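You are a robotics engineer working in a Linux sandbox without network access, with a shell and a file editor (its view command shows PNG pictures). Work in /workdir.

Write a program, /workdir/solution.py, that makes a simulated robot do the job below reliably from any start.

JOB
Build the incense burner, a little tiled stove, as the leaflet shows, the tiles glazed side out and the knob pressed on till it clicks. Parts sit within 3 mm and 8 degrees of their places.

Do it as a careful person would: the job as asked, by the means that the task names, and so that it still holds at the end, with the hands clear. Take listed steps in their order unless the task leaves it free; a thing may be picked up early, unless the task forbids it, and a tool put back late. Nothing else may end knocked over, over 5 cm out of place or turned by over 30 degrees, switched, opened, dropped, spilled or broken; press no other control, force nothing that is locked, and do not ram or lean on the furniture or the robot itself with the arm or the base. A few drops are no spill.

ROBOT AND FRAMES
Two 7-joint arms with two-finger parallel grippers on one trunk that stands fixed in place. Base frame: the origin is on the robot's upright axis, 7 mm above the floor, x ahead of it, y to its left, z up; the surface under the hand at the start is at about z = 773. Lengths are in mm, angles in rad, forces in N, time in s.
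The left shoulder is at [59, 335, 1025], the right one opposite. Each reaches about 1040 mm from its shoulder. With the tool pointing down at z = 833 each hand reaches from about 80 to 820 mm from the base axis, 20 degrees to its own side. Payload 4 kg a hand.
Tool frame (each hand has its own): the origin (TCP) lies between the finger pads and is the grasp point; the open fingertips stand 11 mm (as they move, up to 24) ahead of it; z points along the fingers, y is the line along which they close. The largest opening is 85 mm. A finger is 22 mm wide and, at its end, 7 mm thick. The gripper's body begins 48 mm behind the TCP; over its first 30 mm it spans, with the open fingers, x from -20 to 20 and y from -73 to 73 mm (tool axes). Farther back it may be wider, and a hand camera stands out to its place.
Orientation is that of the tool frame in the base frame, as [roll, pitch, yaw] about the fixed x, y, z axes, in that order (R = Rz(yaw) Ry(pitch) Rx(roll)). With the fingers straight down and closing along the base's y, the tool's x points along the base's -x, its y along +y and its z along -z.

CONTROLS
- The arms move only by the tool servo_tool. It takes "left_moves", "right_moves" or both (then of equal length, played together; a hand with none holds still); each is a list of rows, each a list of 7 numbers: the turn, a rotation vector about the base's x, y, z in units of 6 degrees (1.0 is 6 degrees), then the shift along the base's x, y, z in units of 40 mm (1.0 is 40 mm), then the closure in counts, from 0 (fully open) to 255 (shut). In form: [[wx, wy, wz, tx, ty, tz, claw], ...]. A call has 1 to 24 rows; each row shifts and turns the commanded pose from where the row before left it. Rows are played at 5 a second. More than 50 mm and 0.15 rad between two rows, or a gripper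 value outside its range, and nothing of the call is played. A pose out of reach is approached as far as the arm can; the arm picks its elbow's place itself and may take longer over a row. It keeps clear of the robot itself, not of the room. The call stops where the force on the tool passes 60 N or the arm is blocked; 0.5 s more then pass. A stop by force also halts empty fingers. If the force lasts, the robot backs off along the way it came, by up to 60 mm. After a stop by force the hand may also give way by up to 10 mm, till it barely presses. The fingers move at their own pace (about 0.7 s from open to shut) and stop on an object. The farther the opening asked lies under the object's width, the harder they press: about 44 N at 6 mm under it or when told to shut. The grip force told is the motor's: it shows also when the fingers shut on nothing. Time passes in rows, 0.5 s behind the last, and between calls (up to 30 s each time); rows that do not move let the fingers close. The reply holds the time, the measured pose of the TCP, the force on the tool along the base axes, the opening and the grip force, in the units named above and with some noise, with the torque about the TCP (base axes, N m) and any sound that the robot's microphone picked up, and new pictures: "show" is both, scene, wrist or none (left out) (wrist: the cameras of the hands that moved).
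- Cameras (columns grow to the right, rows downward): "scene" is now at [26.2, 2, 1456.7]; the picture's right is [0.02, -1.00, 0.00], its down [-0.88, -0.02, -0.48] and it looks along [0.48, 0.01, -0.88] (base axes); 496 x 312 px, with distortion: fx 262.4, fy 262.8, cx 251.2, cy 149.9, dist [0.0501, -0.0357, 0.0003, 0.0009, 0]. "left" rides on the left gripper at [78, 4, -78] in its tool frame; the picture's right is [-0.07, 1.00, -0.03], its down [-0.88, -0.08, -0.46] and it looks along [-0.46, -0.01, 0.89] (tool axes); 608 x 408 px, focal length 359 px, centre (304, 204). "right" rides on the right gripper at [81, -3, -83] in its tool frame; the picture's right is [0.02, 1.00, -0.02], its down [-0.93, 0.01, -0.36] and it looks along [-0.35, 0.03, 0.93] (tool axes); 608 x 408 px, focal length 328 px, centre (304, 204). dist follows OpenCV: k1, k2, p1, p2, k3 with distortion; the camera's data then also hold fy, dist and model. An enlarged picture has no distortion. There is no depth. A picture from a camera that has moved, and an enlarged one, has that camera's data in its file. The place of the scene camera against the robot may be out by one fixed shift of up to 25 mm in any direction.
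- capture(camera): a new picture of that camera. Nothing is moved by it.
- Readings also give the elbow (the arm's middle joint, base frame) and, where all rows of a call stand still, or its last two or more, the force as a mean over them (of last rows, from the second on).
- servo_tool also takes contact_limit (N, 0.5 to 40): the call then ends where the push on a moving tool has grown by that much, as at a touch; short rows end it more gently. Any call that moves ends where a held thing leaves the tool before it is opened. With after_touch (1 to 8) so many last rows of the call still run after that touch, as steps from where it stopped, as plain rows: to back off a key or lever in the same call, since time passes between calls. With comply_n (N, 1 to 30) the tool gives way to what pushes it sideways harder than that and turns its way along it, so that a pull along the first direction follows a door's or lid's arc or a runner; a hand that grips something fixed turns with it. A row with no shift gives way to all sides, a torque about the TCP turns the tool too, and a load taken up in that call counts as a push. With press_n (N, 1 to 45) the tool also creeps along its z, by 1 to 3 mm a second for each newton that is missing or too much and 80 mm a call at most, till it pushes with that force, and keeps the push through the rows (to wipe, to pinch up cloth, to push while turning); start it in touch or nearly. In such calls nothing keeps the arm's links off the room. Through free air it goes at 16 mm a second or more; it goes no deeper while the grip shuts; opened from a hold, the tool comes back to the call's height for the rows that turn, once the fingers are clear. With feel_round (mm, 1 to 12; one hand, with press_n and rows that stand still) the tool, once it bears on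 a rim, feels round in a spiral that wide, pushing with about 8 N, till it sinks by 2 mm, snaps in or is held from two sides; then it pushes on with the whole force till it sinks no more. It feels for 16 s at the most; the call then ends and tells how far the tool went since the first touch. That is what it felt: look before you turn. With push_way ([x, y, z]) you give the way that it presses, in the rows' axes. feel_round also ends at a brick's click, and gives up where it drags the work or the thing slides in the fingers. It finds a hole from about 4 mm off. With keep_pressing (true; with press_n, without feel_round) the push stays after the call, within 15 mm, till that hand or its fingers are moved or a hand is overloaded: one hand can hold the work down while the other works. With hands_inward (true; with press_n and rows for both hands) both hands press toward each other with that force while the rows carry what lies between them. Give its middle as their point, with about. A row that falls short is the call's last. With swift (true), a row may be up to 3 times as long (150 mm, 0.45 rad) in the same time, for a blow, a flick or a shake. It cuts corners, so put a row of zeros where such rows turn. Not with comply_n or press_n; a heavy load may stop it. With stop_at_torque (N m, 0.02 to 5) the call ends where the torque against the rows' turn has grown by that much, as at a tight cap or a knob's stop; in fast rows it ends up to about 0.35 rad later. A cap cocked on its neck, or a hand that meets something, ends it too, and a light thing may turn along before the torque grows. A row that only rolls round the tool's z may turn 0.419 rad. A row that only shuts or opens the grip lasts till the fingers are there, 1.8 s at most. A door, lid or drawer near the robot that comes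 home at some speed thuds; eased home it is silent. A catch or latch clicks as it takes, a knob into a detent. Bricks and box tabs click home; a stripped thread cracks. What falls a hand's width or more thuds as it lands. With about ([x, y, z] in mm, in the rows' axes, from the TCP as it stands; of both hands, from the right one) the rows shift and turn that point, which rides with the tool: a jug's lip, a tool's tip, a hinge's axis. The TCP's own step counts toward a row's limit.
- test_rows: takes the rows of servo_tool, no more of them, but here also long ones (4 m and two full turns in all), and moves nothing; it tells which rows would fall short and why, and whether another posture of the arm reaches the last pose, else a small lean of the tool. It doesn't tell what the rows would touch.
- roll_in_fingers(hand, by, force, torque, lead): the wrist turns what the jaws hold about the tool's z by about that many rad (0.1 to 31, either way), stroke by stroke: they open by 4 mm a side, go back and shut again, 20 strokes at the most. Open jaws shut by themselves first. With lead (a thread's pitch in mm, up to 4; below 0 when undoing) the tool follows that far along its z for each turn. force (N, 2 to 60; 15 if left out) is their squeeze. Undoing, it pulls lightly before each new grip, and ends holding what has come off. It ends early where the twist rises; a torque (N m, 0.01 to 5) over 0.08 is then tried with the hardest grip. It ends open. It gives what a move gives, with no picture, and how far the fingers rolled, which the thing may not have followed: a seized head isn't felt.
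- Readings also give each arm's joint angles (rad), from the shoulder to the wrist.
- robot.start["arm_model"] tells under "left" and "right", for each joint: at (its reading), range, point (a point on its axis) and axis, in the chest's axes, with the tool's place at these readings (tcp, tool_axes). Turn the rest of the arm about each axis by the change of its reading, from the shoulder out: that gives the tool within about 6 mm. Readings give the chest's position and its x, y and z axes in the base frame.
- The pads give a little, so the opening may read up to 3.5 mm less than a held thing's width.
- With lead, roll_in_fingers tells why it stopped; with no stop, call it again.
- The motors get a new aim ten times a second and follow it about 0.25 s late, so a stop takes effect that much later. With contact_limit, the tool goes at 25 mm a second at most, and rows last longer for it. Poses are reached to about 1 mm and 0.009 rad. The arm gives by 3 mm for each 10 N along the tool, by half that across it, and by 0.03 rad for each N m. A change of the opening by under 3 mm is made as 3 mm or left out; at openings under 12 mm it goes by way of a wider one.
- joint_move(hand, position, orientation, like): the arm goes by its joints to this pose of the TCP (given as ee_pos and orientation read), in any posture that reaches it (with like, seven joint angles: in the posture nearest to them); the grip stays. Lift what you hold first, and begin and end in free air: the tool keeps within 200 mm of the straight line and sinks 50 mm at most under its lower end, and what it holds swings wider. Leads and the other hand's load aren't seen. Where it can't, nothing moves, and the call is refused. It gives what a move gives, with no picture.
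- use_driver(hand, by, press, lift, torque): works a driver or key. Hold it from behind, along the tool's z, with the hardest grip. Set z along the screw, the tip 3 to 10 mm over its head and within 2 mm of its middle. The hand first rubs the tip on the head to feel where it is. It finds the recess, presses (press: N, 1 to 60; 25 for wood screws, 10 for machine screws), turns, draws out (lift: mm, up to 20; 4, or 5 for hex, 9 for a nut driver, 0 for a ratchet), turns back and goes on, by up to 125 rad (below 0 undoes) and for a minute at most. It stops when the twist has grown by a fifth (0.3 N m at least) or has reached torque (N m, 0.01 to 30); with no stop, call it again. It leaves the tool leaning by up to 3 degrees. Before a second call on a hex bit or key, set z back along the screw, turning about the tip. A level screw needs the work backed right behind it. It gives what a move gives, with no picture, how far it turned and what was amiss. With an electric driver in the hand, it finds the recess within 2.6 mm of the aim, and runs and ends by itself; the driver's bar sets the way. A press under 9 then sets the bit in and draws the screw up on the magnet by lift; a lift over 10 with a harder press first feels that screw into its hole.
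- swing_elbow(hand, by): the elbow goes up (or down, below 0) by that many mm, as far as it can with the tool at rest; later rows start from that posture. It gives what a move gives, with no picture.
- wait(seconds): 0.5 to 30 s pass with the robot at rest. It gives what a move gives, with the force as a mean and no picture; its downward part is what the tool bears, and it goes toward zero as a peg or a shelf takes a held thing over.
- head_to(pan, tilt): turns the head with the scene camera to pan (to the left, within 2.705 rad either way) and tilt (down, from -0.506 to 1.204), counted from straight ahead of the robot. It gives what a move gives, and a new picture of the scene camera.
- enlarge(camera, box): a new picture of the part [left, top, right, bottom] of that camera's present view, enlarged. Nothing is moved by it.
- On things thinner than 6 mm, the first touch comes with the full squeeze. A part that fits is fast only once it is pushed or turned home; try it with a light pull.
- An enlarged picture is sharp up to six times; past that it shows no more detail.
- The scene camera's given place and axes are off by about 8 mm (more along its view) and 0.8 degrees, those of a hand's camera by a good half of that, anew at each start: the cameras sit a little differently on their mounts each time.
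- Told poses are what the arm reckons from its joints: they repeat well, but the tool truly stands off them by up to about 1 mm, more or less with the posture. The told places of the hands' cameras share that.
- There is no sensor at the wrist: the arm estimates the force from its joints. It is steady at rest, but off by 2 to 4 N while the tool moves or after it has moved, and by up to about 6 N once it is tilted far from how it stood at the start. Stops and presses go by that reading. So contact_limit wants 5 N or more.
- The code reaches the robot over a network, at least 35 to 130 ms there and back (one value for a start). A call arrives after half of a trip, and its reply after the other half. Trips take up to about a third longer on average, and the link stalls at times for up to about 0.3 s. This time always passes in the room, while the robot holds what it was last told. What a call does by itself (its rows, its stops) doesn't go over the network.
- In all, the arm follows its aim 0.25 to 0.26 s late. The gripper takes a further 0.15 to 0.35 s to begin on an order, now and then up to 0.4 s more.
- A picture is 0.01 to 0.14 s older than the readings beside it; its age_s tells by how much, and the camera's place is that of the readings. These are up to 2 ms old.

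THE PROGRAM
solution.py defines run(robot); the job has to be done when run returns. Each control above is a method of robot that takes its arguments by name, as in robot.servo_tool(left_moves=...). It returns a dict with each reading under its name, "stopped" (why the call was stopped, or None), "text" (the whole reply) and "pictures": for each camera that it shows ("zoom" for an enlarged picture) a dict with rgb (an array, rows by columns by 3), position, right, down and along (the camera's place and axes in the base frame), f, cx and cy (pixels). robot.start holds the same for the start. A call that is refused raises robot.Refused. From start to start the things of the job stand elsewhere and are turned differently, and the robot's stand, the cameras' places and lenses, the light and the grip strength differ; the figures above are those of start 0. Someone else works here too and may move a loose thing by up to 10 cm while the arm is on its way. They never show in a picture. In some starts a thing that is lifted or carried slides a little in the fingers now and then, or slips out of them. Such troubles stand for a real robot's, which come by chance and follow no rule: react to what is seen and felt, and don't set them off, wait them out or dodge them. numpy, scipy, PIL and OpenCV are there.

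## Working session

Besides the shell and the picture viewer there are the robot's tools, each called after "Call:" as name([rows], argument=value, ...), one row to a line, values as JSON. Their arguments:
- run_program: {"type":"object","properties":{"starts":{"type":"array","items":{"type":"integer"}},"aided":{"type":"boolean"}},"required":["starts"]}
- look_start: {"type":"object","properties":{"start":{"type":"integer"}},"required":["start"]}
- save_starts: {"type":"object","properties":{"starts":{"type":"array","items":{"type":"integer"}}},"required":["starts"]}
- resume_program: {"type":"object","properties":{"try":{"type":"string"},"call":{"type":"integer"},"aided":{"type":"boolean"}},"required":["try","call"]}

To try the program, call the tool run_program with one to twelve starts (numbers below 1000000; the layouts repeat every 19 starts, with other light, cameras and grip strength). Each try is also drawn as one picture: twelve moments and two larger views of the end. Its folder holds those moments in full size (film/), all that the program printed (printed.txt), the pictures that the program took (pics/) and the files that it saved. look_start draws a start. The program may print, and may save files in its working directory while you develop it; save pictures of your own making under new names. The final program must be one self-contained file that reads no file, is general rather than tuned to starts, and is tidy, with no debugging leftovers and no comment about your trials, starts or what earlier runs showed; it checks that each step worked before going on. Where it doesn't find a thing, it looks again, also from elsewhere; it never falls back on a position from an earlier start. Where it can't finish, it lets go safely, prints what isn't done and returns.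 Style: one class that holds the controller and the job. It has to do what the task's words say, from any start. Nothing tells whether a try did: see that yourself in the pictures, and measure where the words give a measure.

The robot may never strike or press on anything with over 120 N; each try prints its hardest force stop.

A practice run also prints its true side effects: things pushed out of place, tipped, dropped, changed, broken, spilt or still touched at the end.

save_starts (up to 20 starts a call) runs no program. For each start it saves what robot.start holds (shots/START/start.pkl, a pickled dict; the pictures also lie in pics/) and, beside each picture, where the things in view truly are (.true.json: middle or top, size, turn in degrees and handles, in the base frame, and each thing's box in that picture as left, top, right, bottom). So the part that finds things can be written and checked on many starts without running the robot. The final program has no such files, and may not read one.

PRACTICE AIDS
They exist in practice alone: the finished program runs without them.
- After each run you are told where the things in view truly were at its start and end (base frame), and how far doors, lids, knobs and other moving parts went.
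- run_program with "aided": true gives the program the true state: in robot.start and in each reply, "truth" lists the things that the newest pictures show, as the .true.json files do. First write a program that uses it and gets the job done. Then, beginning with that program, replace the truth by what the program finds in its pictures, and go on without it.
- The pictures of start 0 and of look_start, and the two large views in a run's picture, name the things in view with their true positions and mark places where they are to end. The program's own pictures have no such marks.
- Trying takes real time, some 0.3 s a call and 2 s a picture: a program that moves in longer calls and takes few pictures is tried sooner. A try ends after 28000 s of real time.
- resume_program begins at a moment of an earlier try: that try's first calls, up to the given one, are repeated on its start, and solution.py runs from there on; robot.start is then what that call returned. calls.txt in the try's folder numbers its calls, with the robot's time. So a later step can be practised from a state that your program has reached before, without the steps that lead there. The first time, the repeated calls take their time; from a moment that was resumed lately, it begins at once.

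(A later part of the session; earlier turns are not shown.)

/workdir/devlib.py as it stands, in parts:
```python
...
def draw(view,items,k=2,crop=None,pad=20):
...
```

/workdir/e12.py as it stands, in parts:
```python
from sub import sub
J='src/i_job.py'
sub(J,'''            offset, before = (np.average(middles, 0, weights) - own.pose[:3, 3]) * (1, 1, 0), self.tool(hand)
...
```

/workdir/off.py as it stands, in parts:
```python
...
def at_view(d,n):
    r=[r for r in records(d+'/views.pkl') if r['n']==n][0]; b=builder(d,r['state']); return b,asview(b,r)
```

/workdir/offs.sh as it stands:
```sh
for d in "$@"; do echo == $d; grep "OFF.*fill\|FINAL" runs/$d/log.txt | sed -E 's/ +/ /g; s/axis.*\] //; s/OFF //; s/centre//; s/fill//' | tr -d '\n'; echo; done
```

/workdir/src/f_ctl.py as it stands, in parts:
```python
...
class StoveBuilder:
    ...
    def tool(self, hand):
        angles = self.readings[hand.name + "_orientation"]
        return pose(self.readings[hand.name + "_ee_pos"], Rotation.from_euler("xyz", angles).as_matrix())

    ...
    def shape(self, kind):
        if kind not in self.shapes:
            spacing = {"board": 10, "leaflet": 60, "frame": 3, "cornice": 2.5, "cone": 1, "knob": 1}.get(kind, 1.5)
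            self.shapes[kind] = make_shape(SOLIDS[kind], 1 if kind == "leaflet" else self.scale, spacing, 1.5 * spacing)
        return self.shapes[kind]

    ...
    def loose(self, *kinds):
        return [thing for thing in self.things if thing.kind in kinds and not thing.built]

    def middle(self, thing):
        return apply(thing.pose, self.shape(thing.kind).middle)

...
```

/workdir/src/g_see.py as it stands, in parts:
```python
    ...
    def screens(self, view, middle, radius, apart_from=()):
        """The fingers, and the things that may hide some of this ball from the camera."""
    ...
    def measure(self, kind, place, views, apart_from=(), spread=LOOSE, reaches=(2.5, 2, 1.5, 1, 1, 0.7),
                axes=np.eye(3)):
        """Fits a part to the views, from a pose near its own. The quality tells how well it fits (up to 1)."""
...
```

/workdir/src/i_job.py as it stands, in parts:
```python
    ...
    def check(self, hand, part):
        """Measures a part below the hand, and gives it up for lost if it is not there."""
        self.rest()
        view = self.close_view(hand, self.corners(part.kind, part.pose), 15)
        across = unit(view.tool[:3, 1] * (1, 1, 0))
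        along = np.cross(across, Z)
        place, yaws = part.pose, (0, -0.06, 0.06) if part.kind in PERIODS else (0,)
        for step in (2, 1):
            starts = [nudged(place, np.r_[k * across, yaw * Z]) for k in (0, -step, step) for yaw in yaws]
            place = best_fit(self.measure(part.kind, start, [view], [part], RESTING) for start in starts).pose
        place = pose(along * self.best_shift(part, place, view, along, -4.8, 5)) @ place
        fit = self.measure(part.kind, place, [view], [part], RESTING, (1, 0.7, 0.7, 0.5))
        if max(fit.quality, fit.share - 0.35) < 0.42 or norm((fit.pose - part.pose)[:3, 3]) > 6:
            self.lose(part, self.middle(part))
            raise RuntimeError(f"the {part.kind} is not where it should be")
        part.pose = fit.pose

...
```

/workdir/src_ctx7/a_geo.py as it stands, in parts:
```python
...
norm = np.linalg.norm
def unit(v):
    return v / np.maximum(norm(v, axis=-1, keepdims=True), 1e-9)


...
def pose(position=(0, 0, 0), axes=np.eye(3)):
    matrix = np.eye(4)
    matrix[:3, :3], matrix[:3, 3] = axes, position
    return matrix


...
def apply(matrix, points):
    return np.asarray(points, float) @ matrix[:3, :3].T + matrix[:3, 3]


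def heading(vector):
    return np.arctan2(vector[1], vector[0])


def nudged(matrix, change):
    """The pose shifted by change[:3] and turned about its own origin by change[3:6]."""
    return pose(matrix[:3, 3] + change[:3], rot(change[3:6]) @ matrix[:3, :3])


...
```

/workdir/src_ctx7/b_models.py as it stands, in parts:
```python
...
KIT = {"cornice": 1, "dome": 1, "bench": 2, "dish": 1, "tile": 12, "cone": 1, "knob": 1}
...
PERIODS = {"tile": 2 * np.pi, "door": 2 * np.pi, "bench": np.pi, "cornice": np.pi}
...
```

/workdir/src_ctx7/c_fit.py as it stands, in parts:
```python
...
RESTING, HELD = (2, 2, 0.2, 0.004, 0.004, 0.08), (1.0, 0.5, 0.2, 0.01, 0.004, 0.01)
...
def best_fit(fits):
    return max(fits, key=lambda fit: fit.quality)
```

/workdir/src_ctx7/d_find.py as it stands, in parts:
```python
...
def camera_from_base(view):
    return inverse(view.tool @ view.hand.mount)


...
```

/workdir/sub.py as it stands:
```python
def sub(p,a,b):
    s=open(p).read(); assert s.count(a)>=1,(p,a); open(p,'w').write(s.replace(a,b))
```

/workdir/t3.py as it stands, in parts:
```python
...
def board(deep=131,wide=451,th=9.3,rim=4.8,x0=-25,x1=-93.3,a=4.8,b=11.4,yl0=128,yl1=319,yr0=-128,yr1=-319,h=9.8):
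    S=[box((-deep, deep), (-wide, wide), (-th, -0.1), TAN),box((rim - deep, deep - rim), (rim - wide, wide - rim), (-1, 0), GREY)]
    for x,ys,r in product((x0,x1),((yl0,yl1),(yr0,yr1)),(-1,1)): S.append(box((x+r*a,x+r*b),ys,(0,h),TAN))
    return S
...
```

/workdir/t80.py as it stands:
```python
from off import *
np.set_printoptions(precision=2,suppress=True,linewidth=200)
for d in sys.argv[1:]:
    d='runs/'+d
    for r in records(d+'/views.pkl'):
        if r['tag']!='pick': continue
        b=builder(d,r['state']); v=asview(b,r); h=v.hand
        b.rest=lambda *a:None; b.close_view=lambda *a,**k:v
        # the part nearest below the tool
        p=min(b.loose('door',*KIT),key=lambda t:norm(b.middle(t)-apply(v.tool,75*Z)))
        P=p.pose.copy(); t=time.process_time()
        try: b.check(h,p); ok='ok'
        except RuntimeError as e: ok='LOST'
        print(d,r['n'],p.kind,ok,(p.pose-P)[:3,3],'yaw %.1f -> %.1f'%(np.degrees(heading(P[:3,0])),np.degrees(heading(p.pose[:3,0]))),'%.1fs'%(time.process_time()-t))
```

```bash
cd /workdir && cat > t81.py <<'E'
from off import *
np.set_printoptions(precision=2,suppress=True,linewidth=200)
d='runs/'+sys.argv[1]; n=int(sys.argv[2])
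b,v=at_view(d,n); h=v.hand
p=min(b.loose('door',*KIT),key=lambda t:norm(b.middle(t)-apply(v.tool,75*Z)))
across = unit(v.tool[:3, 1] * (1, 1, 0))
print('board yaw',np.degrees(heading(b.board.pose[:3,0])))
R=[]
for k in (0,-2,2,-1,1,-3,3):
  for yaw in (0,-.06,.06,-.12):
    f=b.measure(p.kind,nudged(p.pose,np.r_[k*across,yaw*Z]),[v],[p],RESTING)
    R.append(f); print(k,yaw,'q%.2f s%.2f c%.2f n%d'%(f.quality,f.share,f.colour,f.count),f.pose[:3,3],np.degrees(heading(f.pose[:3,0])).round(1),f.pose[:3,2])
b.rest=lambda *a:None; b.close_view=lambda *a,**k:v
b.check(h,p); print(p.pose[:3,3],np.degrees(heading(p.pose[:3,0])),p.pose[:3,2])
sh=b.shape(p.kind)
im=draw(v,[(sh,camera_from_base(v)@p.pose,b.screens(v,b.middle(p),30,[p]))],2)
cv2.imwrite('tmp/a.png',im[:,:,::-1] if isinstance(im,np.ndarray) else np.array(im)[:,:,::-1])
E
python t81.py 029_start134 31; ls runs/029_start134; grep -n "RESTING *=" -B3 -A3 src/*.py
```

```text
board yaw 4.7535454789007066
0 0 q0.49 s0.64 c0.65 n180 [ 472.02 -167.49  792.94] -80.7 [-0. -0.  1.]
0 -0.06 q0.43 s0.60 c0.53 n165 [ 473.42 -167.31  792.93] -84.9 [-0. -0.  1.]
0 0.06 q0.33 s0.45 c0.53 n217 [ 473.58 -167.29  792.93] -73.4 [-0. -0.  1.]
0 -0.12 q0.42 s0.59 c0.53 n165 [ 473.43 -167.29  792.93] -84.9 [-0. -0.  1.]
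-2 0 q0.31 s0.44 c0.47 n223 [ 475.92 -166.67  792.93] -76.0 [0. 0. 1.]
-2 -0.06 q0.32 s0.46 c0.48 n224 [ 475.51 -166.74  792.93] -77.5 [0. 0. 1.]
-2 0.06 q0.31 s0.45 c0.47 n233 [ 475.89 -166.7   792.94] -74.1 [0. 0. 1.]
-2 -0.12 q0.42 s0.59 c0.53 n164 [ 473.45 -167.28  792.93] -85.0 [-0. -0.  1.]
2 0 q0.45 s0.57 c0.66 n203 [ 471.54 -167.68  792.93] -79.4 [-0. -0.  1.]
2 -0.06 q0.80 s0.95 c0.82 n164 [ 470.98 -167.66  792.94] -85.2 [0. 0. 1.]
2 0.06 q0.42 s0.55 c0.62 n211 [ 471.2  -167.75  792.94] -78.4 [-0. -0.  1.]
2 -0.12 q0.68 s0.83 c0.77 n163 [ 470.53 -167.52  792.94] -86.1 [-0. -0.  1.]
-1 0 q0.29 s0.43 c0.47 n224 [ 475.46 -166.78  792.93] -77.2 [0. 0. 1.]
-1 -0.06 q0.43 s0.60 c0.53 n165 [ 473.43 -167.3   792.93] -84.9 [-0. -0.  1.]
-1 0.06 q0.35 s0.49 c0.50 n234 [ 474.65 -167.23  792.93] -71.6 [0. 0. 1.]
-1 -0.12 q0.42 s0.59 c0.53 n165 [ 473.44 -167.28  792.93] -85.0 [-0. -0.  1.]
1 0 q0.48 s0.62 c0.64 n180 [ 471.99 -167.54  792.94] -80.6 [-0. -0.  1.]
1 -0.06 q0.50 s0.64 c0.65 n180 [ 472.01 -167.46  792.93] -80.8 [-0. -0.  1.]
1 0.06 q0.45 s0.57 c0.66 n201 [ 471.65 -167.66  792.93] -79.6 [-0. -0.  1.]
1 -0.12 q0.71 s0.84 c0.82 n163 [ 471.   -167.63  792.94] -86.9 [-0.  0.  1.]
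-3 0 q0.32 s0.47 c0.46 n222 [ 476.13 -166.7   792.93] -75.1 [0. 0. 1.]
-3 -0.06 q0.39 s0.62 c0.38 n181 [ 478.46 -166.12  792.93] -85.0 [0. 0. 1.]
-3 0.06 q0.33 s0.48 c0.46 n221 [ 476.05 -166.79  792.93] -74.6 [0. 0. 1.]
-3 -0.12 q0.40 s0.62 c0.40 n181 [ 478.6  -166.06  792.93] -85.7 [0. 0. 1.]
3 0 q0.71 s0.83 c0.84 n171 [ 470.94 -167.63  792.94] -85.1 [ 0. -0.  1.]
3 -0.06 q0.68 s0.82 c0.77 n163 [ 470.51 -167.52  792.94] -86.1 [-0. -0.  1.]
3 0.06 q0.48 s0.59 c0.69 n240 [ 470.67 -165.99  792.94] -78.3 [-0. -0.  1.]
3 -0.12 q0.68 s0.82 c0.77 n163 [ 470.52 -167.52  792.94] -86.1 [-0. -0.  1.]
[ 470.97 -167.63  792.94] -86.95451490123943 [ 0. -0.  1.]
calls.txt
film
film.png
log.txt
pics
printed.txt
solution.py
start.pkl
states.pkl
views.pkl
```

View /workdir/tmp/a.png

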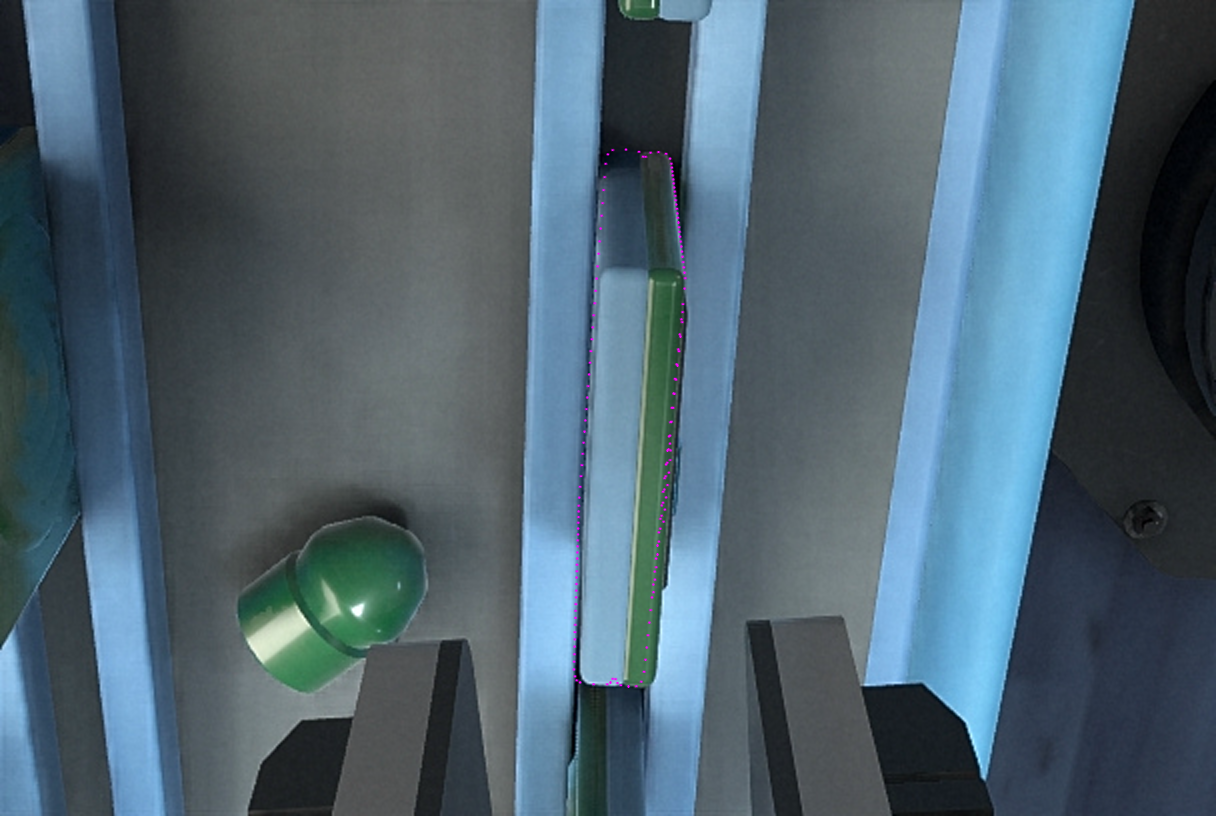

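```bash
cd /workdir && python - <<'E'
from sub import sub
sub('src/i_job.py','''        place, yaws = part.pose, (0, -0.06, 0.06) if part.kind in PERIODS else (0,)
        for step in (2, 1):
            starts = [nudged(place, np.r_[k * across, yaw * Z]) for k in (0, -step, step) for yaw in yaws]
            place = best_fit(self.measure(part.kind, start, [view], [part], RESTING) for start in starts).pose
''','''        place, fits, yaws = part.pose, [], (0, -0.06, 0.06) if part.kind in PERIODS else (0,)
        for step in (2, 1):
            starts = [nudged(place, np.r_[k * across, yaw * Z]) for k in (0, -step, step) for yaw in yaws]
            fits += [self.measure(part.kind, start, [view], [part], RESTING) for start in starts]
            place = best_fit(fits).pose
''')
E
python t81.py 029_start134 31 | tail -1; python t80.py 029_start134 029_start135 029_start137 | awk '{print $2,$3,$4,$(NF-3),$(NF-1)}' | tr '\n' ';'; grep -n "RESTING" src/*.py | head -3; sh mk.sh
```

```text
[ 470.98 -167.62  792.93] -85.2155510870803 [0. 0. 1.]
21 bench ok 97.1 97.2;25 bench ok 118.4 118.6;31 door ok -78.8 -85.2;21 bench ok 69.1 69.0;24 bench ok -141.0 -141.7;27 door ok 95.1 94.5;30 tile ok 96.6 96.5;33 tile ok 92.7 94.6;36 tile ok 114.3 113.9;39 tile ok 94.9 94.7;42 tile ok 95.8 94.8;45 tile ok -75.9 -76.5;48 tile ok 93.1 94.9;51 tile ok 95.2 94.3;54 tile ok 95.2 93.7;57 tile ok 94.3 94.6;60 tile ok 95.1 94.6;63 cornice ok 25.2 25.3;69 dish ok -4.7 -4.8;75 cone ok -121.2 -121.2;81 dome ok 133.5 134.3;87 knob ok 60.1 149.5;90 knob ok -84.8 6.0;93 knob ok 109.9 110.0;21 bench ok 115.7 116.0;25 bench ok -179.3 -178.9;28 door ok 93.8 94.1;31 tile ok -86.4 -86.4;34 tile ok 93.7 94.6;37 tile ok 103.7 102.7;40 tile ok 110.3 109.6;43 tile ok -86.1 -87.2;46 tile ok 94.4 93.7;49 tile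 ok 94.3 94.6;52 tile ok 94.1 94.7;55 tile ok 94.1 93.9;58 tile ok 95.6 94.4;61 tile ok 73.6 78.3;64 cornice ok 159.5 159.6;69 dish ok 103.5 102.6;74 cone ok -164.5 -164.5;80 dome ok 119.3 119.1;86 knob ok -82.7 -175.8;90 knob ok 48.7 48.6;src/c_fit.py:8:RESTING, HELD = (2, 2, 0.2, 0.004, 0.004, 0.08), (1.0, 0.5, 0.2, 0.01, 0.004, 0.01)
src/i_job.py:24:            fits += [self.measure(part.kind, start, [view], [part], RESTING) for start in starts]
src/i_job.py:27:        fit = self.measure(part.kind, place, [view], [part], RESTING, (1, 0.7, 0.7, 0.5))
```

Call:
run_program(starts=[134,136,138,139,140,141,152])

```text
start 134: the program ran to its end; ended at 1042 s after 725 calls; force stops 0; side effects: none; picture: runs/030_start134/film.png
truly, at the start (base frame, mm): model stove frame middle [532.0, 72.0, 843.0], turned -29.0 degrees; model bench middle [398.0, 447.0, 810.0], turned -61.0 degrees; model bench middle [495.0, -332.0, 810.0], turned 97.0 degrees; fire door tile middle [471.0, -168.0, 814.0], turned -85.0 degrees; stove tile middle [433.0, 281.0, 814.0], turned 95.0 degrees; stove tile middle [427.0, 348.0, 814.0], turned 95.0 degrees; stove tile middle [465.0, -101.0, 814.0], turned 95.0 degrees; stove tile middle [439.0, 214.0, 814.0], turned -85.0 degrees; stove tile middle [476.0, -235.0, 814.0], turned 95.0 degrees; stove tile middle [508.0, 220.0, 814.0], turned 95.0 degrees; stove tile middle [502.0, 287.0, 814.0], turned 95.0 degrees; stove tile middle [496.0, 354.0, 814.0], turned 95.0 degrees; stove tile middle [550.0, -88.0, 814.0], turned 93.0 degrees; stove tile middle [539.0, -162.0, 814.0], turned -84.0 degrees; stove tile middle [545.0, -229.0, 814.0], turned 95.0 degrees; stove cornice middle [596.0, 412.0, 806.0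], turned 159.0 degrees
truly, at the end (base frame, mm): model stove frame middle [532.0, 72.0, 843.0], turned -29.0 degrees; model bench middle [612.0, 37.0, 821.0], turned -29.0 degrees; model bench middle [462.0, 122.0, 821.0], turned -29.0 degrees; fire door tile middle [500.0, 69.0, 830.0], turned -29.0 degrees; stove tile middle [489.0, 107.0, 872.0], turned -119.0 degrees; stove tile middle [586.0, 52.0, 830.0], turned 61.0 degrees; stove tile middle [499.0, 69.0, 872.0], turned -29.0 degrees; stove tile middle [527.0, 118.0, 830.0], turned 150.0 degrees; stove tile middle [547.0, 42.0, 872.0], turned -30.0 degrees; stove tile middle [575.0, 90.0, 830.0], turned 151.0 degrees; stove tile middle [575.0, 90.0, 872.0], turned 151.0 degrees; stove tile middle [585.0, 52.0, 872.0], turned 61.0 degrees; stove tile middle [548.0, 42.0, 830.0], turned -30.0 degrees; stove tile middle [489.0, 107.0, 830.0], turned -119.0 degrees; stove cornice middle [538.0, 79.0, 899.0], turned 151.0 degrees; incense cone middle [538.0, 80.0, 926.0], turned 171.0 degrees
the fingers did not get the bench
the tile slipped from the right hand
the cornice slipped from the left hand
The incense burner is built.

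start 136: the program ran to its end; ended at 995 s after 696 calls; force stops 0; side effects: none; picture: runs/030_start136/film.png
truly, at the start (base frame, mm): model stove frame middle [400.0, 83.0, 839.0], turned 175.0 degrees; model bench middle [251.0, 436.0, 807.0], turned -144.0 degrees; model bench middle [310.0, -301.0, 807.0], turned -85.0 degrees; fire door tile middle [302.0, -149.0, 811.0], turned -86.0 degrees; stove tile middle [269.0, 295.0, 811.0], turned 94.0 degrees; stove tile middle [264.0, 361.0, 811.0], turned 94.0 degrees; stove tile middle [297.0, -82.0, 811.0], turned 94.0 degrees; stove tile middle [274.0, 229.0, 811.0], turned -86.0 degrees; stove tile middle [307.0, -215.0, 811.0], turned 94.0 degrees; stove tile middle [342.0, 234.0, 811.0], turned 94.0 degrees; stove tile middle [337.0, 300.0, 811.0], turned 94.0 degrees; stove tile middle [333.0, 366.0, 811.0], turned 94.0 degrees; stove tile middle [365.0, -77.0, 811.0], turned 94.0 degrees; stove tile middle [370.0, -144.0, 811.0], turned 94.0 degrees; stove tile middle [397.0, -199.0, 811.0], turned 89.0 degrees; stove cornice middle [438.0, 427.0, 802.0], turned -76.0 degrees
truly, at the end (base frame, mm): model stove frame middle [345.0, 109.0, 839.0], turned 175.0 degrees; model bench middle [259.0, 108.0, 817.0], turned -6.0 degrees; model bench middle [428.0, 92.0, 817.0], turned -5.0 degrees; stove tile middle [399.0, 95.0, 826.0], turned 84.0 degrees; stove tile middle [290.0, 105.0, 826.0], turned -95.0 degrees; stove tile middle [319.0, 130.0, 867.0], turned 174.0 degrees; stove tile middle [368.0, 70.0, 867.0], turned -5.0 degrees; stove tile middle [290.0, 105.0, 867.0], turned -95.0 degrees; stove tile middle [314.0, 76.0, 867.0], turned -6.0 degrees;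 stove tile middle [374.0, 125.0, 867.0], turned 175.0 degrees; stove cornice middle [346.0, 100.0, 894.0], turned 175.0 degrees; incense dish middle [345.0, 99.0, 906.0], turned 44.0 degrees; stove dome middle [345.0, 101.0, 926.0], turned -125.0 degrees; dome knob middle [345.0, 101.0, 959.0], turned 12.0 degrees; candle lighter trigger button middle [474.0, -467.0, 806.0], slid to -0.0 (shut 0.0, open 3.0); candle lighter middle [483.0, -474.0, 792.0], turned -128.0 degrees
truly, parts that move: candle lighter trigger button slides from 0 (shut) to 3 (open) mm: -0 at the start, -0 to -0 on the way, -0 at the end
the views of the frame do not agree
The incense burner is built.

start 138: the program ran to its end; ended at 946 s after 646 calls; force stops 0; side effects: none; picture: runs/030_start138/film.png
truly, at the start (base frame, mm): model stove frame middle [563.0, 46.0, 831.0], turned -80.0 degrees; model bench middle [434.0, 367.0, 796.0], turned 80.0 degrees; model bench middle [568.0, -345.0, 800.0], turned 85.0 degrees; fire door tile middle [451.0, -170.0, 804.0], turned 87.0 degrees; stove tile middle [469.0, 236.0, 804.0], turned 86.0 degrees; stove tile middle [429.0, 305.0, 804.0], turned 100.0 degrees; stove tile middle [419.0, -109.0, 804.0], turned 85.0 degrees; stove tile middle [413.0, -173.0, 804.0], turned 85.0 degrees; stove tile middle [408.0, -236.0, 804.0], turned 85.0 degrees; stove tile middle [490.0, 180.0, 804.0], turned 86.0 degrees; stove tile middle [515.0, 248.0, 804.0], turned 85.0 degrees; stove tile middle [501.0, 300.0, 804.0], turned 85.0 degrees; stove tile middle [461.0, -100.0, 804.0], turned 69.0 degrees; stove tile middle [444.0, 190.0, 804.0], turned 85.0 degrees; stove tile middle [452.0, -250.0, 804.0],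 turned 96.0 degrees; stove cornice middle [588.0, 405.0, 796.0], turned 133.0 degrees
truly, at the end (base frame, mm): model stove frame middle [564.0, 47.0, 831.0], turned -79.0 degrees; model bench middle [587.0, -32.0, 810.0], turned 101.0 degrees; model bench middle [557.0, 128.0, 810.0], turned 101.0 degrees; fire door tile middle [541.0, 69.0, 819.0], turned -80.0 degrees; stove tile middle [563.0, 100.0, 819.0], turned -169.0 degrees; stove tile middle [593.0, 79.0, 819.0], turned 101.0 degrees; stove tile middle [593.0, 78.0, 858.0], turned 101.0 degrees; stove tile middle [603.0, 28.0, 858.0], turned 101.0 degrees; stove tile middle [551.0, 18.0, 858.0], turned -80.0 degrees; stove tile middle [582.0, -4.0, 858.0], turned 11.0 degrees; stove tile middle [582.0, -3.0, 819.0], turned 11.0 degrees; stove tile middle [603.0, 28.0, 819.0], turned 101.0 degrees; stove tile middle [542.0, 69.0, 858.0], turned -79.0 degrees; stove tile middle [550.0, 18.0, 819.0], turned -79.0 degrees; stove cornice middle [572.0, 48.0, 884.0], turned 101.0 degrees; incense dish middle [573.0, 49.0, 895.0], turned 93.0 degrees
The incense burner is built.

start 139: the program ran to its end; ended at 987 s after 630 calls; force stops 0; side effects: none; picture: runs/030_start139/film.png
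truly, at the start (base frame, mm): model stove frame middle [416.0, 38.0, 830.0], turned -102.0 degrees; model bench middle [272.0, 76.0, 797.0], turned -140.0 degrees; model bench middle [283.0, -319.0, 797.0], turned 159.0 degrees; fire door tile middle [342.0, -129.0, 801.0], turned 85.0 degrees; stove tile middle [306.0, 263.0, 801.0], turned 85.0 degrees; stove tile middle [328.0, 314.0, 801.0], turned 86.0 degrees; stove tile middle [273.0, -123.0, 801.0], turned 85.0 degrees; stove tile middle [267.0, -190.0, 801.0], turned 85.0 degrees; stove tile middle [282.0, -243.0, 801.0], turned 74.0 degrees; stove tile middle [370.0, 189.0, 801.0], turned 85.0 degrees; stove tile middle [353.0, 251.0, 801.0], turned 81.0 degrees; stove tile middle [382.0, 325.0, 801.0], turned 85.0 degrees; stove tile middle [300.0, 195.0, 801.0], turned 85.0 degrees; stove tile middle [317.0, -185.0, 801.0], turned 85.0 degrees; stove tile middle [330.0, -264.0, 801.0], turned 85.0 degrees; stove cornice middle [482.0, 317.0, 793.0], turned -126.0 degrees
truly, at the end (base frame, mm): model stove frame middle [418.0, 37.0, 830.0], turned -102.0 degrees; model bench middle [446.0, 120.0, 808.0], turned -102.0 degrees; model bench middle [407.0, -50.0, 808.0], turned -103.0 degrees; fire door tile middle [405.0, 69.0, 817.0], turned -102.0 degrees; stove tile middle [460.0, 57.0, 859.0], turned 77.0 degrees; stove tile middle [393.0, 13.0, 817.0], turned -103.0 degrees; stove tile middle [448.0, 1.0, 817.0], turned 78.0 degrees; stove tile middle [415.0, -20.0, 859.0], turned -12.0 degrees; stove tile middle [415.0, -19.0, 817.0], turned -12.0 degrees; stove tile middle [405.0, 68.0, 859.0], turned -102.0 degrees; stove tile middle [460.0, 57.0, 817.0], turned 78.0 degrees; stove tile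 middle [393.0, 14.0, 859.0], turned -102.0 degrees; stove cornice middle [427.0, 35.0, 886.0], turned -102.0 degrees; incense dish middle [428.0, 35.0, 899.0], turned 107.0 degrees; stove dome middle [427.0, 35.0, 919.0], turned -163.0 degrees; dome knob middle [427.0, 35.0, 952.0], turned -118.0 degrees
The incense burner is built.

start 140: the program ran to its end; ended at 930 s after 645 calls; force stops 0; side effects: none; picture: runs/030_start140/film.png
truly, at the start (base frame, mm): model stove frame middle [532.0, 140.0, 833.0], turned -101.0 degrees; model bench middle [412.0, 257.0, 801.0], turned -61.0 degrees; model bench middle [394.0, -258.0, 801.0], turned 172.0 degrees; fire door tile middle [472.0, -121.0, 805.0], turned 92.0 degrees; stove tile middle [391.0, 372.0, 805.0], turned 92.0 degrees; stove tile middle [411.0, 430.0, 805.0], turned 102.0 degrees; stove tile middle [402.0, 5.0, 805.0], turned 92.0 degrees; stove tile middle [387.0, -59.0, 805.0], turned 88.0 degrees; stove tile middle [406.0, -123.0, 805.0], turned 92.0 degrees; stove tile middle [477.0, 294.0, 805.0], turned 80.0 degrees; stove tile middle [431.0, 377.0, 805.0], turned 102.0 degrees; stove tile middle [455.0, 438.0, 805.0], turned 92.0 degrees; stove tile middle [468.0, 7.0, 805.0], turned 91.0 degrees; stove tile middle [448.0, -62.0, 805.0], turned 94.0 degrees; stove tile middle [393.0, 308.0, 805.0], turned -90.0 degrees; stove cornice middle [593.0, 429.0, 797.0], turned 175.0 degrees
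truly, at the end (base frame, mm): model stove frame middle [533.0, 140.0, 833.0], turned -101.0 degrees; model bench middle [525.0, 57.0, 811.0], turned -100.0 degrees; stove tile middle [563.0, 108.0, 860.0], turned 80.0 degrees; stove tile middle [510.0, 118.0, 820.0], turned -101.0 degrees; stove tile middle [531.0, 86.0, 860.0], turned -11.0 degrees; stove tile middle [551.0, 190.0, 820.0], turned 169.0 degrees; stove tile middle [551.0, 191.0, 860.0], turned 169.0 degrees; stove tile middle [562.0, 107.0, 820.0], turned 79.0 degrees; stove tile middle [520.0, 170.0, 860.0], turned -101.0 degrees; stove tile middle [510.0, 117.0, 860.0], turned -101.0 degrees; stove cornice middle [541.0, 137.0, 886.0], turned 79.0 degrees; raclette cheese slice middle [480.0, -545.0, 792.0], turned 87.0 degrees; raclette cheese slice middle [464.0, -613.0, 792.0], turned 82.0 degrees; candle lighter trigger button middle [480.0, -416.0, 802.0], slid to -0.0 (shut 0.0, open 3.0); snack board middle [464.0, -613.0, 782.0], turned 81.0 degrees; candle lighter middle [491.0, -411.0, 788.0], turned -68.0 degrees
truly, parts that move: candle lighter trigger button slides from 0 (shut) to 3 (open) mm: -0 at the start, -0 to -0 on the way, -0 at the end
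The incense burner is built.

start 141: the program ran to its end; ended at 967 s after 629 calls; force stops 0; side effects: none; picture: runs/030_start141/film.png
truly, at the start (base frame, mm): model stove frame middle [351.0, 112.0, 842.0], turned 4.0 degrees; model bench middle [358.0, 461.0, 811.0], turned 68.0 degrees; model bench middle [465.0, -322.0, 802.0], turned -1.0 degrees; fire door tile middle [343.0, 416.0, 814.0], turned -84.0 degrees; stove tile middle [287.0, -15.0, 814.0], turned 94.0 degrees; stove tile middle [292.0, -79.0, 814.0], turned 94.0 degrees; stove tile middle [296.0, -143.0, 814.0], turned 94.0 degrees; stove tile middle [355.0, 286.0, 814.0], turned 107.0 degrees; stove tile middle [353.0, -10.0, 814.0], turned 94.0 degrees; stove tile middle [357.0, -74.0, 814.0], turned 93.0 degrees; stove tile middle [362.0, -138.0, 814.0], turned 94.0 degrees; stove cornice middle [431.0, 344.0, 806.0], turned -171.0 degrees; incense cone middle [463.0, -83.0, 806.0], turned -98.0 degrees; stove dome middle [510.0, -181.0, 822.0], turned 154.0 degrees; dome knob middle [327.0, -130.0, 802.0], turned 147.0 degrees; stove leaflet middle [590.0, 128.0, 919.0], turned -86.0 degrees
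truly, at the end (base frame, mm): model stove frame middle [352.0, 112.0, 842.0], turned 5.0 degrees; model bench middle [433.0, 128.0, 821.0], turned -175.0 degrees; fire door tile middle [328.0, 92.0, 830.0], turned 5.0 degrees; stove tile middle [376.0, 149.0, 869.0], turned -175.0 degrees; stove tile middle [404.0, 126.0, 830.0], turned 95.0 degrees; stove cornice middle [353.0, 121.0, 895.0], turned -175.0 degrees; raclette cheese slice middle [368.0, -567.0, 802.0], turned 105.0 degrees; raclette cheese slice middle [374.0, -636.0, 802.0], turned 100.0 degrees; snack board middle [374.0, -636.0, 792.0], turned 99.0 degrees; candle lighter trigger button middle [476.0, -411.0, 810.0], slid to -0.0 (shut 0.0, open 3.0); candle lighter middle [487.0, -413.0, 797.0], turned -102.0 degrees; raclette cheese slice middle [381.0, -706.0, 802.0], turned 95.0 degrees; raclette pan middle [610.0, -537.0, 795.0], turned -116.0 degrees; tax form pad middle [619.0, 531.0, 791.0], turned -90.0 degrees; raclette pan middle [559.0, -710.0, 795.0], turned -57.0 degrees; candle snuffer middle [580.0, -332.0, 802.0], turned -88.0 degrees
truly, parts that move: candle lighter trigger button slides from 0 (shut) to 3 (open) mm: -0 at the start, -0 to -0 on the way, -0 at the end
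The incense burner is built.

start 152: the program ran to its end; ended at 909 s after 618 calls; force stops 0; side effects: none; picture: runs/030_start152/film.png
truly, at the start (base frame, mm): model stove frame middle [490.0, 16.0, 831.0], turned 161.0 degrees; model bench middle [519.0, 258.0, 798.0], turned -3.0 degrees; model bench middle [590.0, -389.0, 798.0], turned 32.0 degrees; fire door tile middle [395.0, -204.0, 802.0], turned 87.0 degrees; stove tile middle [399.0, 254.0, 802.0], turned 82.0 degrees; stove tile middle [403.0, 315.0, 802.0], turned 71.0 degrees; stove tile middle [399.0, -137.0, 802.0], turned 87.0 degrees; stove tile middle [417.0, 175.0, 802.0], turned 87.0 degrees; stove tile middle [391.0, -270.0, 802.0], turned 87.0 degrees; stove tile middle [485.0, 171.0, 802.0], turned 87.0 degrees; stove tile middle [462.0, 245.0, 802.0], turned 89.0 degrees; stove tile middle [493.0, 304.0, 802.0], turned 87.0 degrees; stove tile middle [448.0, -136.0, 802.0], turned 78.0 degrees; stove tile middle [464.0, -208.0, 802.0], turned 87.0 degrees; stove tile middle [460.0, -274.0, 802.0], turned 87.0 degrees; stove cornice middle [603.0, 349.0, 794.0], turned 130.0 degrees
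truly, at the end (base frame, mm): model stove frame middle [491.0, 16.0, 831.0], turned 161.0 degrees; model bench middle [408.0, 36.0, 809.0], turned -19.0 degrees; model bench middle [568.0, -21.0, 809.0], turned 160.0 degrees; fire door tile middle [523.0, 25.0, 818.0], turned 160.0 degrees; stove tile middle [505.0, -28.0, 818.0], turned -19.0 degrees; stove tile middle [454.0, -9.0, 859.0], turned -19.0 degrees; stove tile middle [505.0, -27.0, 859.0], turned -19.0 degrees; stove tile middle [471.0, 43.0, 859.0], turned 160.0 degrees; stove tile middle [540.0, -11.0, 818.0], turned 71.0 degrees; stove tile middle [453.0, -10.0, 818.0], turned -19.0 degrees; stove tile middle [437.0, 25.0, 859.0], turned -109.0 degrees; stove tile middle [540.0, -11.0, 859.0], turned 71.0 degrees; stove tile middle [523.0, 24.0, 859.0], turned 161.0 degrees; stove tile middle [472.0, 43.0, 818.0], turned 161.0 degrees; stove cornice middle [489.0, 8.0, 886.0], turned -19.0 degrees; incense dish middle [489.0, 7.0, 898.0], turned 96.0 degrees
The incense burner is built.
```

```bash
cd /workdir; sh offs.sh 030_start134 030_start136 030_start138 030_start139 030_start140 030_start141 030_start152; grep -c "snap" runs/030_start1*/log.txt; grep -n "!!" runs/030_start1*/log.txt | cut -c1-140
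```

```text
== 030_start134
 cornice [ 0.35 -0.17]  dish [ 0.38 -0.89]  cone [-0.03 0.23]  dome [ 0.48 -0.57] FINAL 1.011 dom[ 1.1 0.2 109.4] ben[86.2 -0.6 10.1] kno[ 1. 0.4 160.7] ben[-86.2 0.7 10. ] cor[ 1.4 0.5 93. ]
== 030_start136
 cornice [0.03 0.52]  dish [ 0.66 -0.38]  cone [-0.28 -0.22]  dome [-0.33 0.35] FINAL 0.998 cor[-1.7 0.2 92.4] dom[ -1.1 -0.4 108.1] ben[-84.6 0.1 9.6] ben[85.4 0.7 10. ] kno[ -1.2 -0.3 158.8]
== 030_start138
 cornice [-0.69 -0.07]  dish [0.9 0.3]  cone [0.28 0.66]  dome [0.07 0.17] FINAL 0.960 cor[-0.3 -0.4 88.1] dom[ 0.3 -0.4 103.5] ben[81.4 0.5 8.5] ben[-81.4 0.2 10.2] kno[ 0.3 -0.4 152. ]
== 030_start139
 cornice [ 0.25 -0.18]  dish [0.47 0.39]  cone [0.2 0.06]  dome [ 0.85 -0.3 ] FINAL 1.021 cor[ 0.5 0.3 94.5] dom[ 0.6 0.9 110.9] ben[87.4 0.2 10.4] ben[-87.2 0.1 9.9] kno[ 0.7 1.1 162.5]
== 030_start140
 cornice [-0.34 0.2 ]  dish [ 0.49 -1.47]  cone [ 0.41 -0.58]  dome [-1.03 -0.67] FINAL 0.968 cor[ 1. 0.4 89.6] dom[ 0.6 -0.8 105. ] ben[-81.7 0.4 9.8] ben[82.6 -0.1 9.3] kno[ 0.4 -0.8 153.8]
== 030_start141
 cornice [ 0.4 -0.04]  dish [0.99 0.53]  cone [ 0.31 -0.51]  dome [0.11 0.12] FINAL 0.964 cor[ 1.4 0.2 89.2] dom[ 0.8 0.6 104.6] ben[81.5 0.1 9.5] ben[-81.6 0.5 10.4] kno[ 0.7 0.7 153.5]
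== 030_start152
 cornice [-0.1 -0.54]  dish [-0.4 -0.72]  cone [-0.03 -0.11]  dome [ 0.34 -0.62] FINAL 1.004 cor[-1.2 -0.8 92.3] dom[ -0.9 0. 108.6] ben[85. 0.1 9.3] ben[-84.7 0.8 10.6] kno[ -0.8 -0. 159.2]
runs/030_start134/log.txt:1
runs/030_start136/log.txt:1
runs/030_start138/log.txt:1
runs/030_start139/log.txt:1
runs/030_start140/log.txt:1
runs/030_start141/log.txt:1
runs/030_start152/log.txt:1
runs/030_start134/log.txt:69:  !! pick the fingers did not get the bench
runs/030_start134/log.txt:70: !! fill the fingers did not get the bench
runs/030_start134/log.txt:327:  !! pick the tile slipped from the right hand
runs/030_start134/log.txt:328: !! fill the tile slipped from the right hand
runs/030_start134/log.txt:482:  !! put the cornice slipped from the left hand
runs/030_start134/log.txt:483: !! fill the cornice slipped from the left hand
runs/030_start136/log.txt:28: !! calibrate the views of the frame do not agree
```

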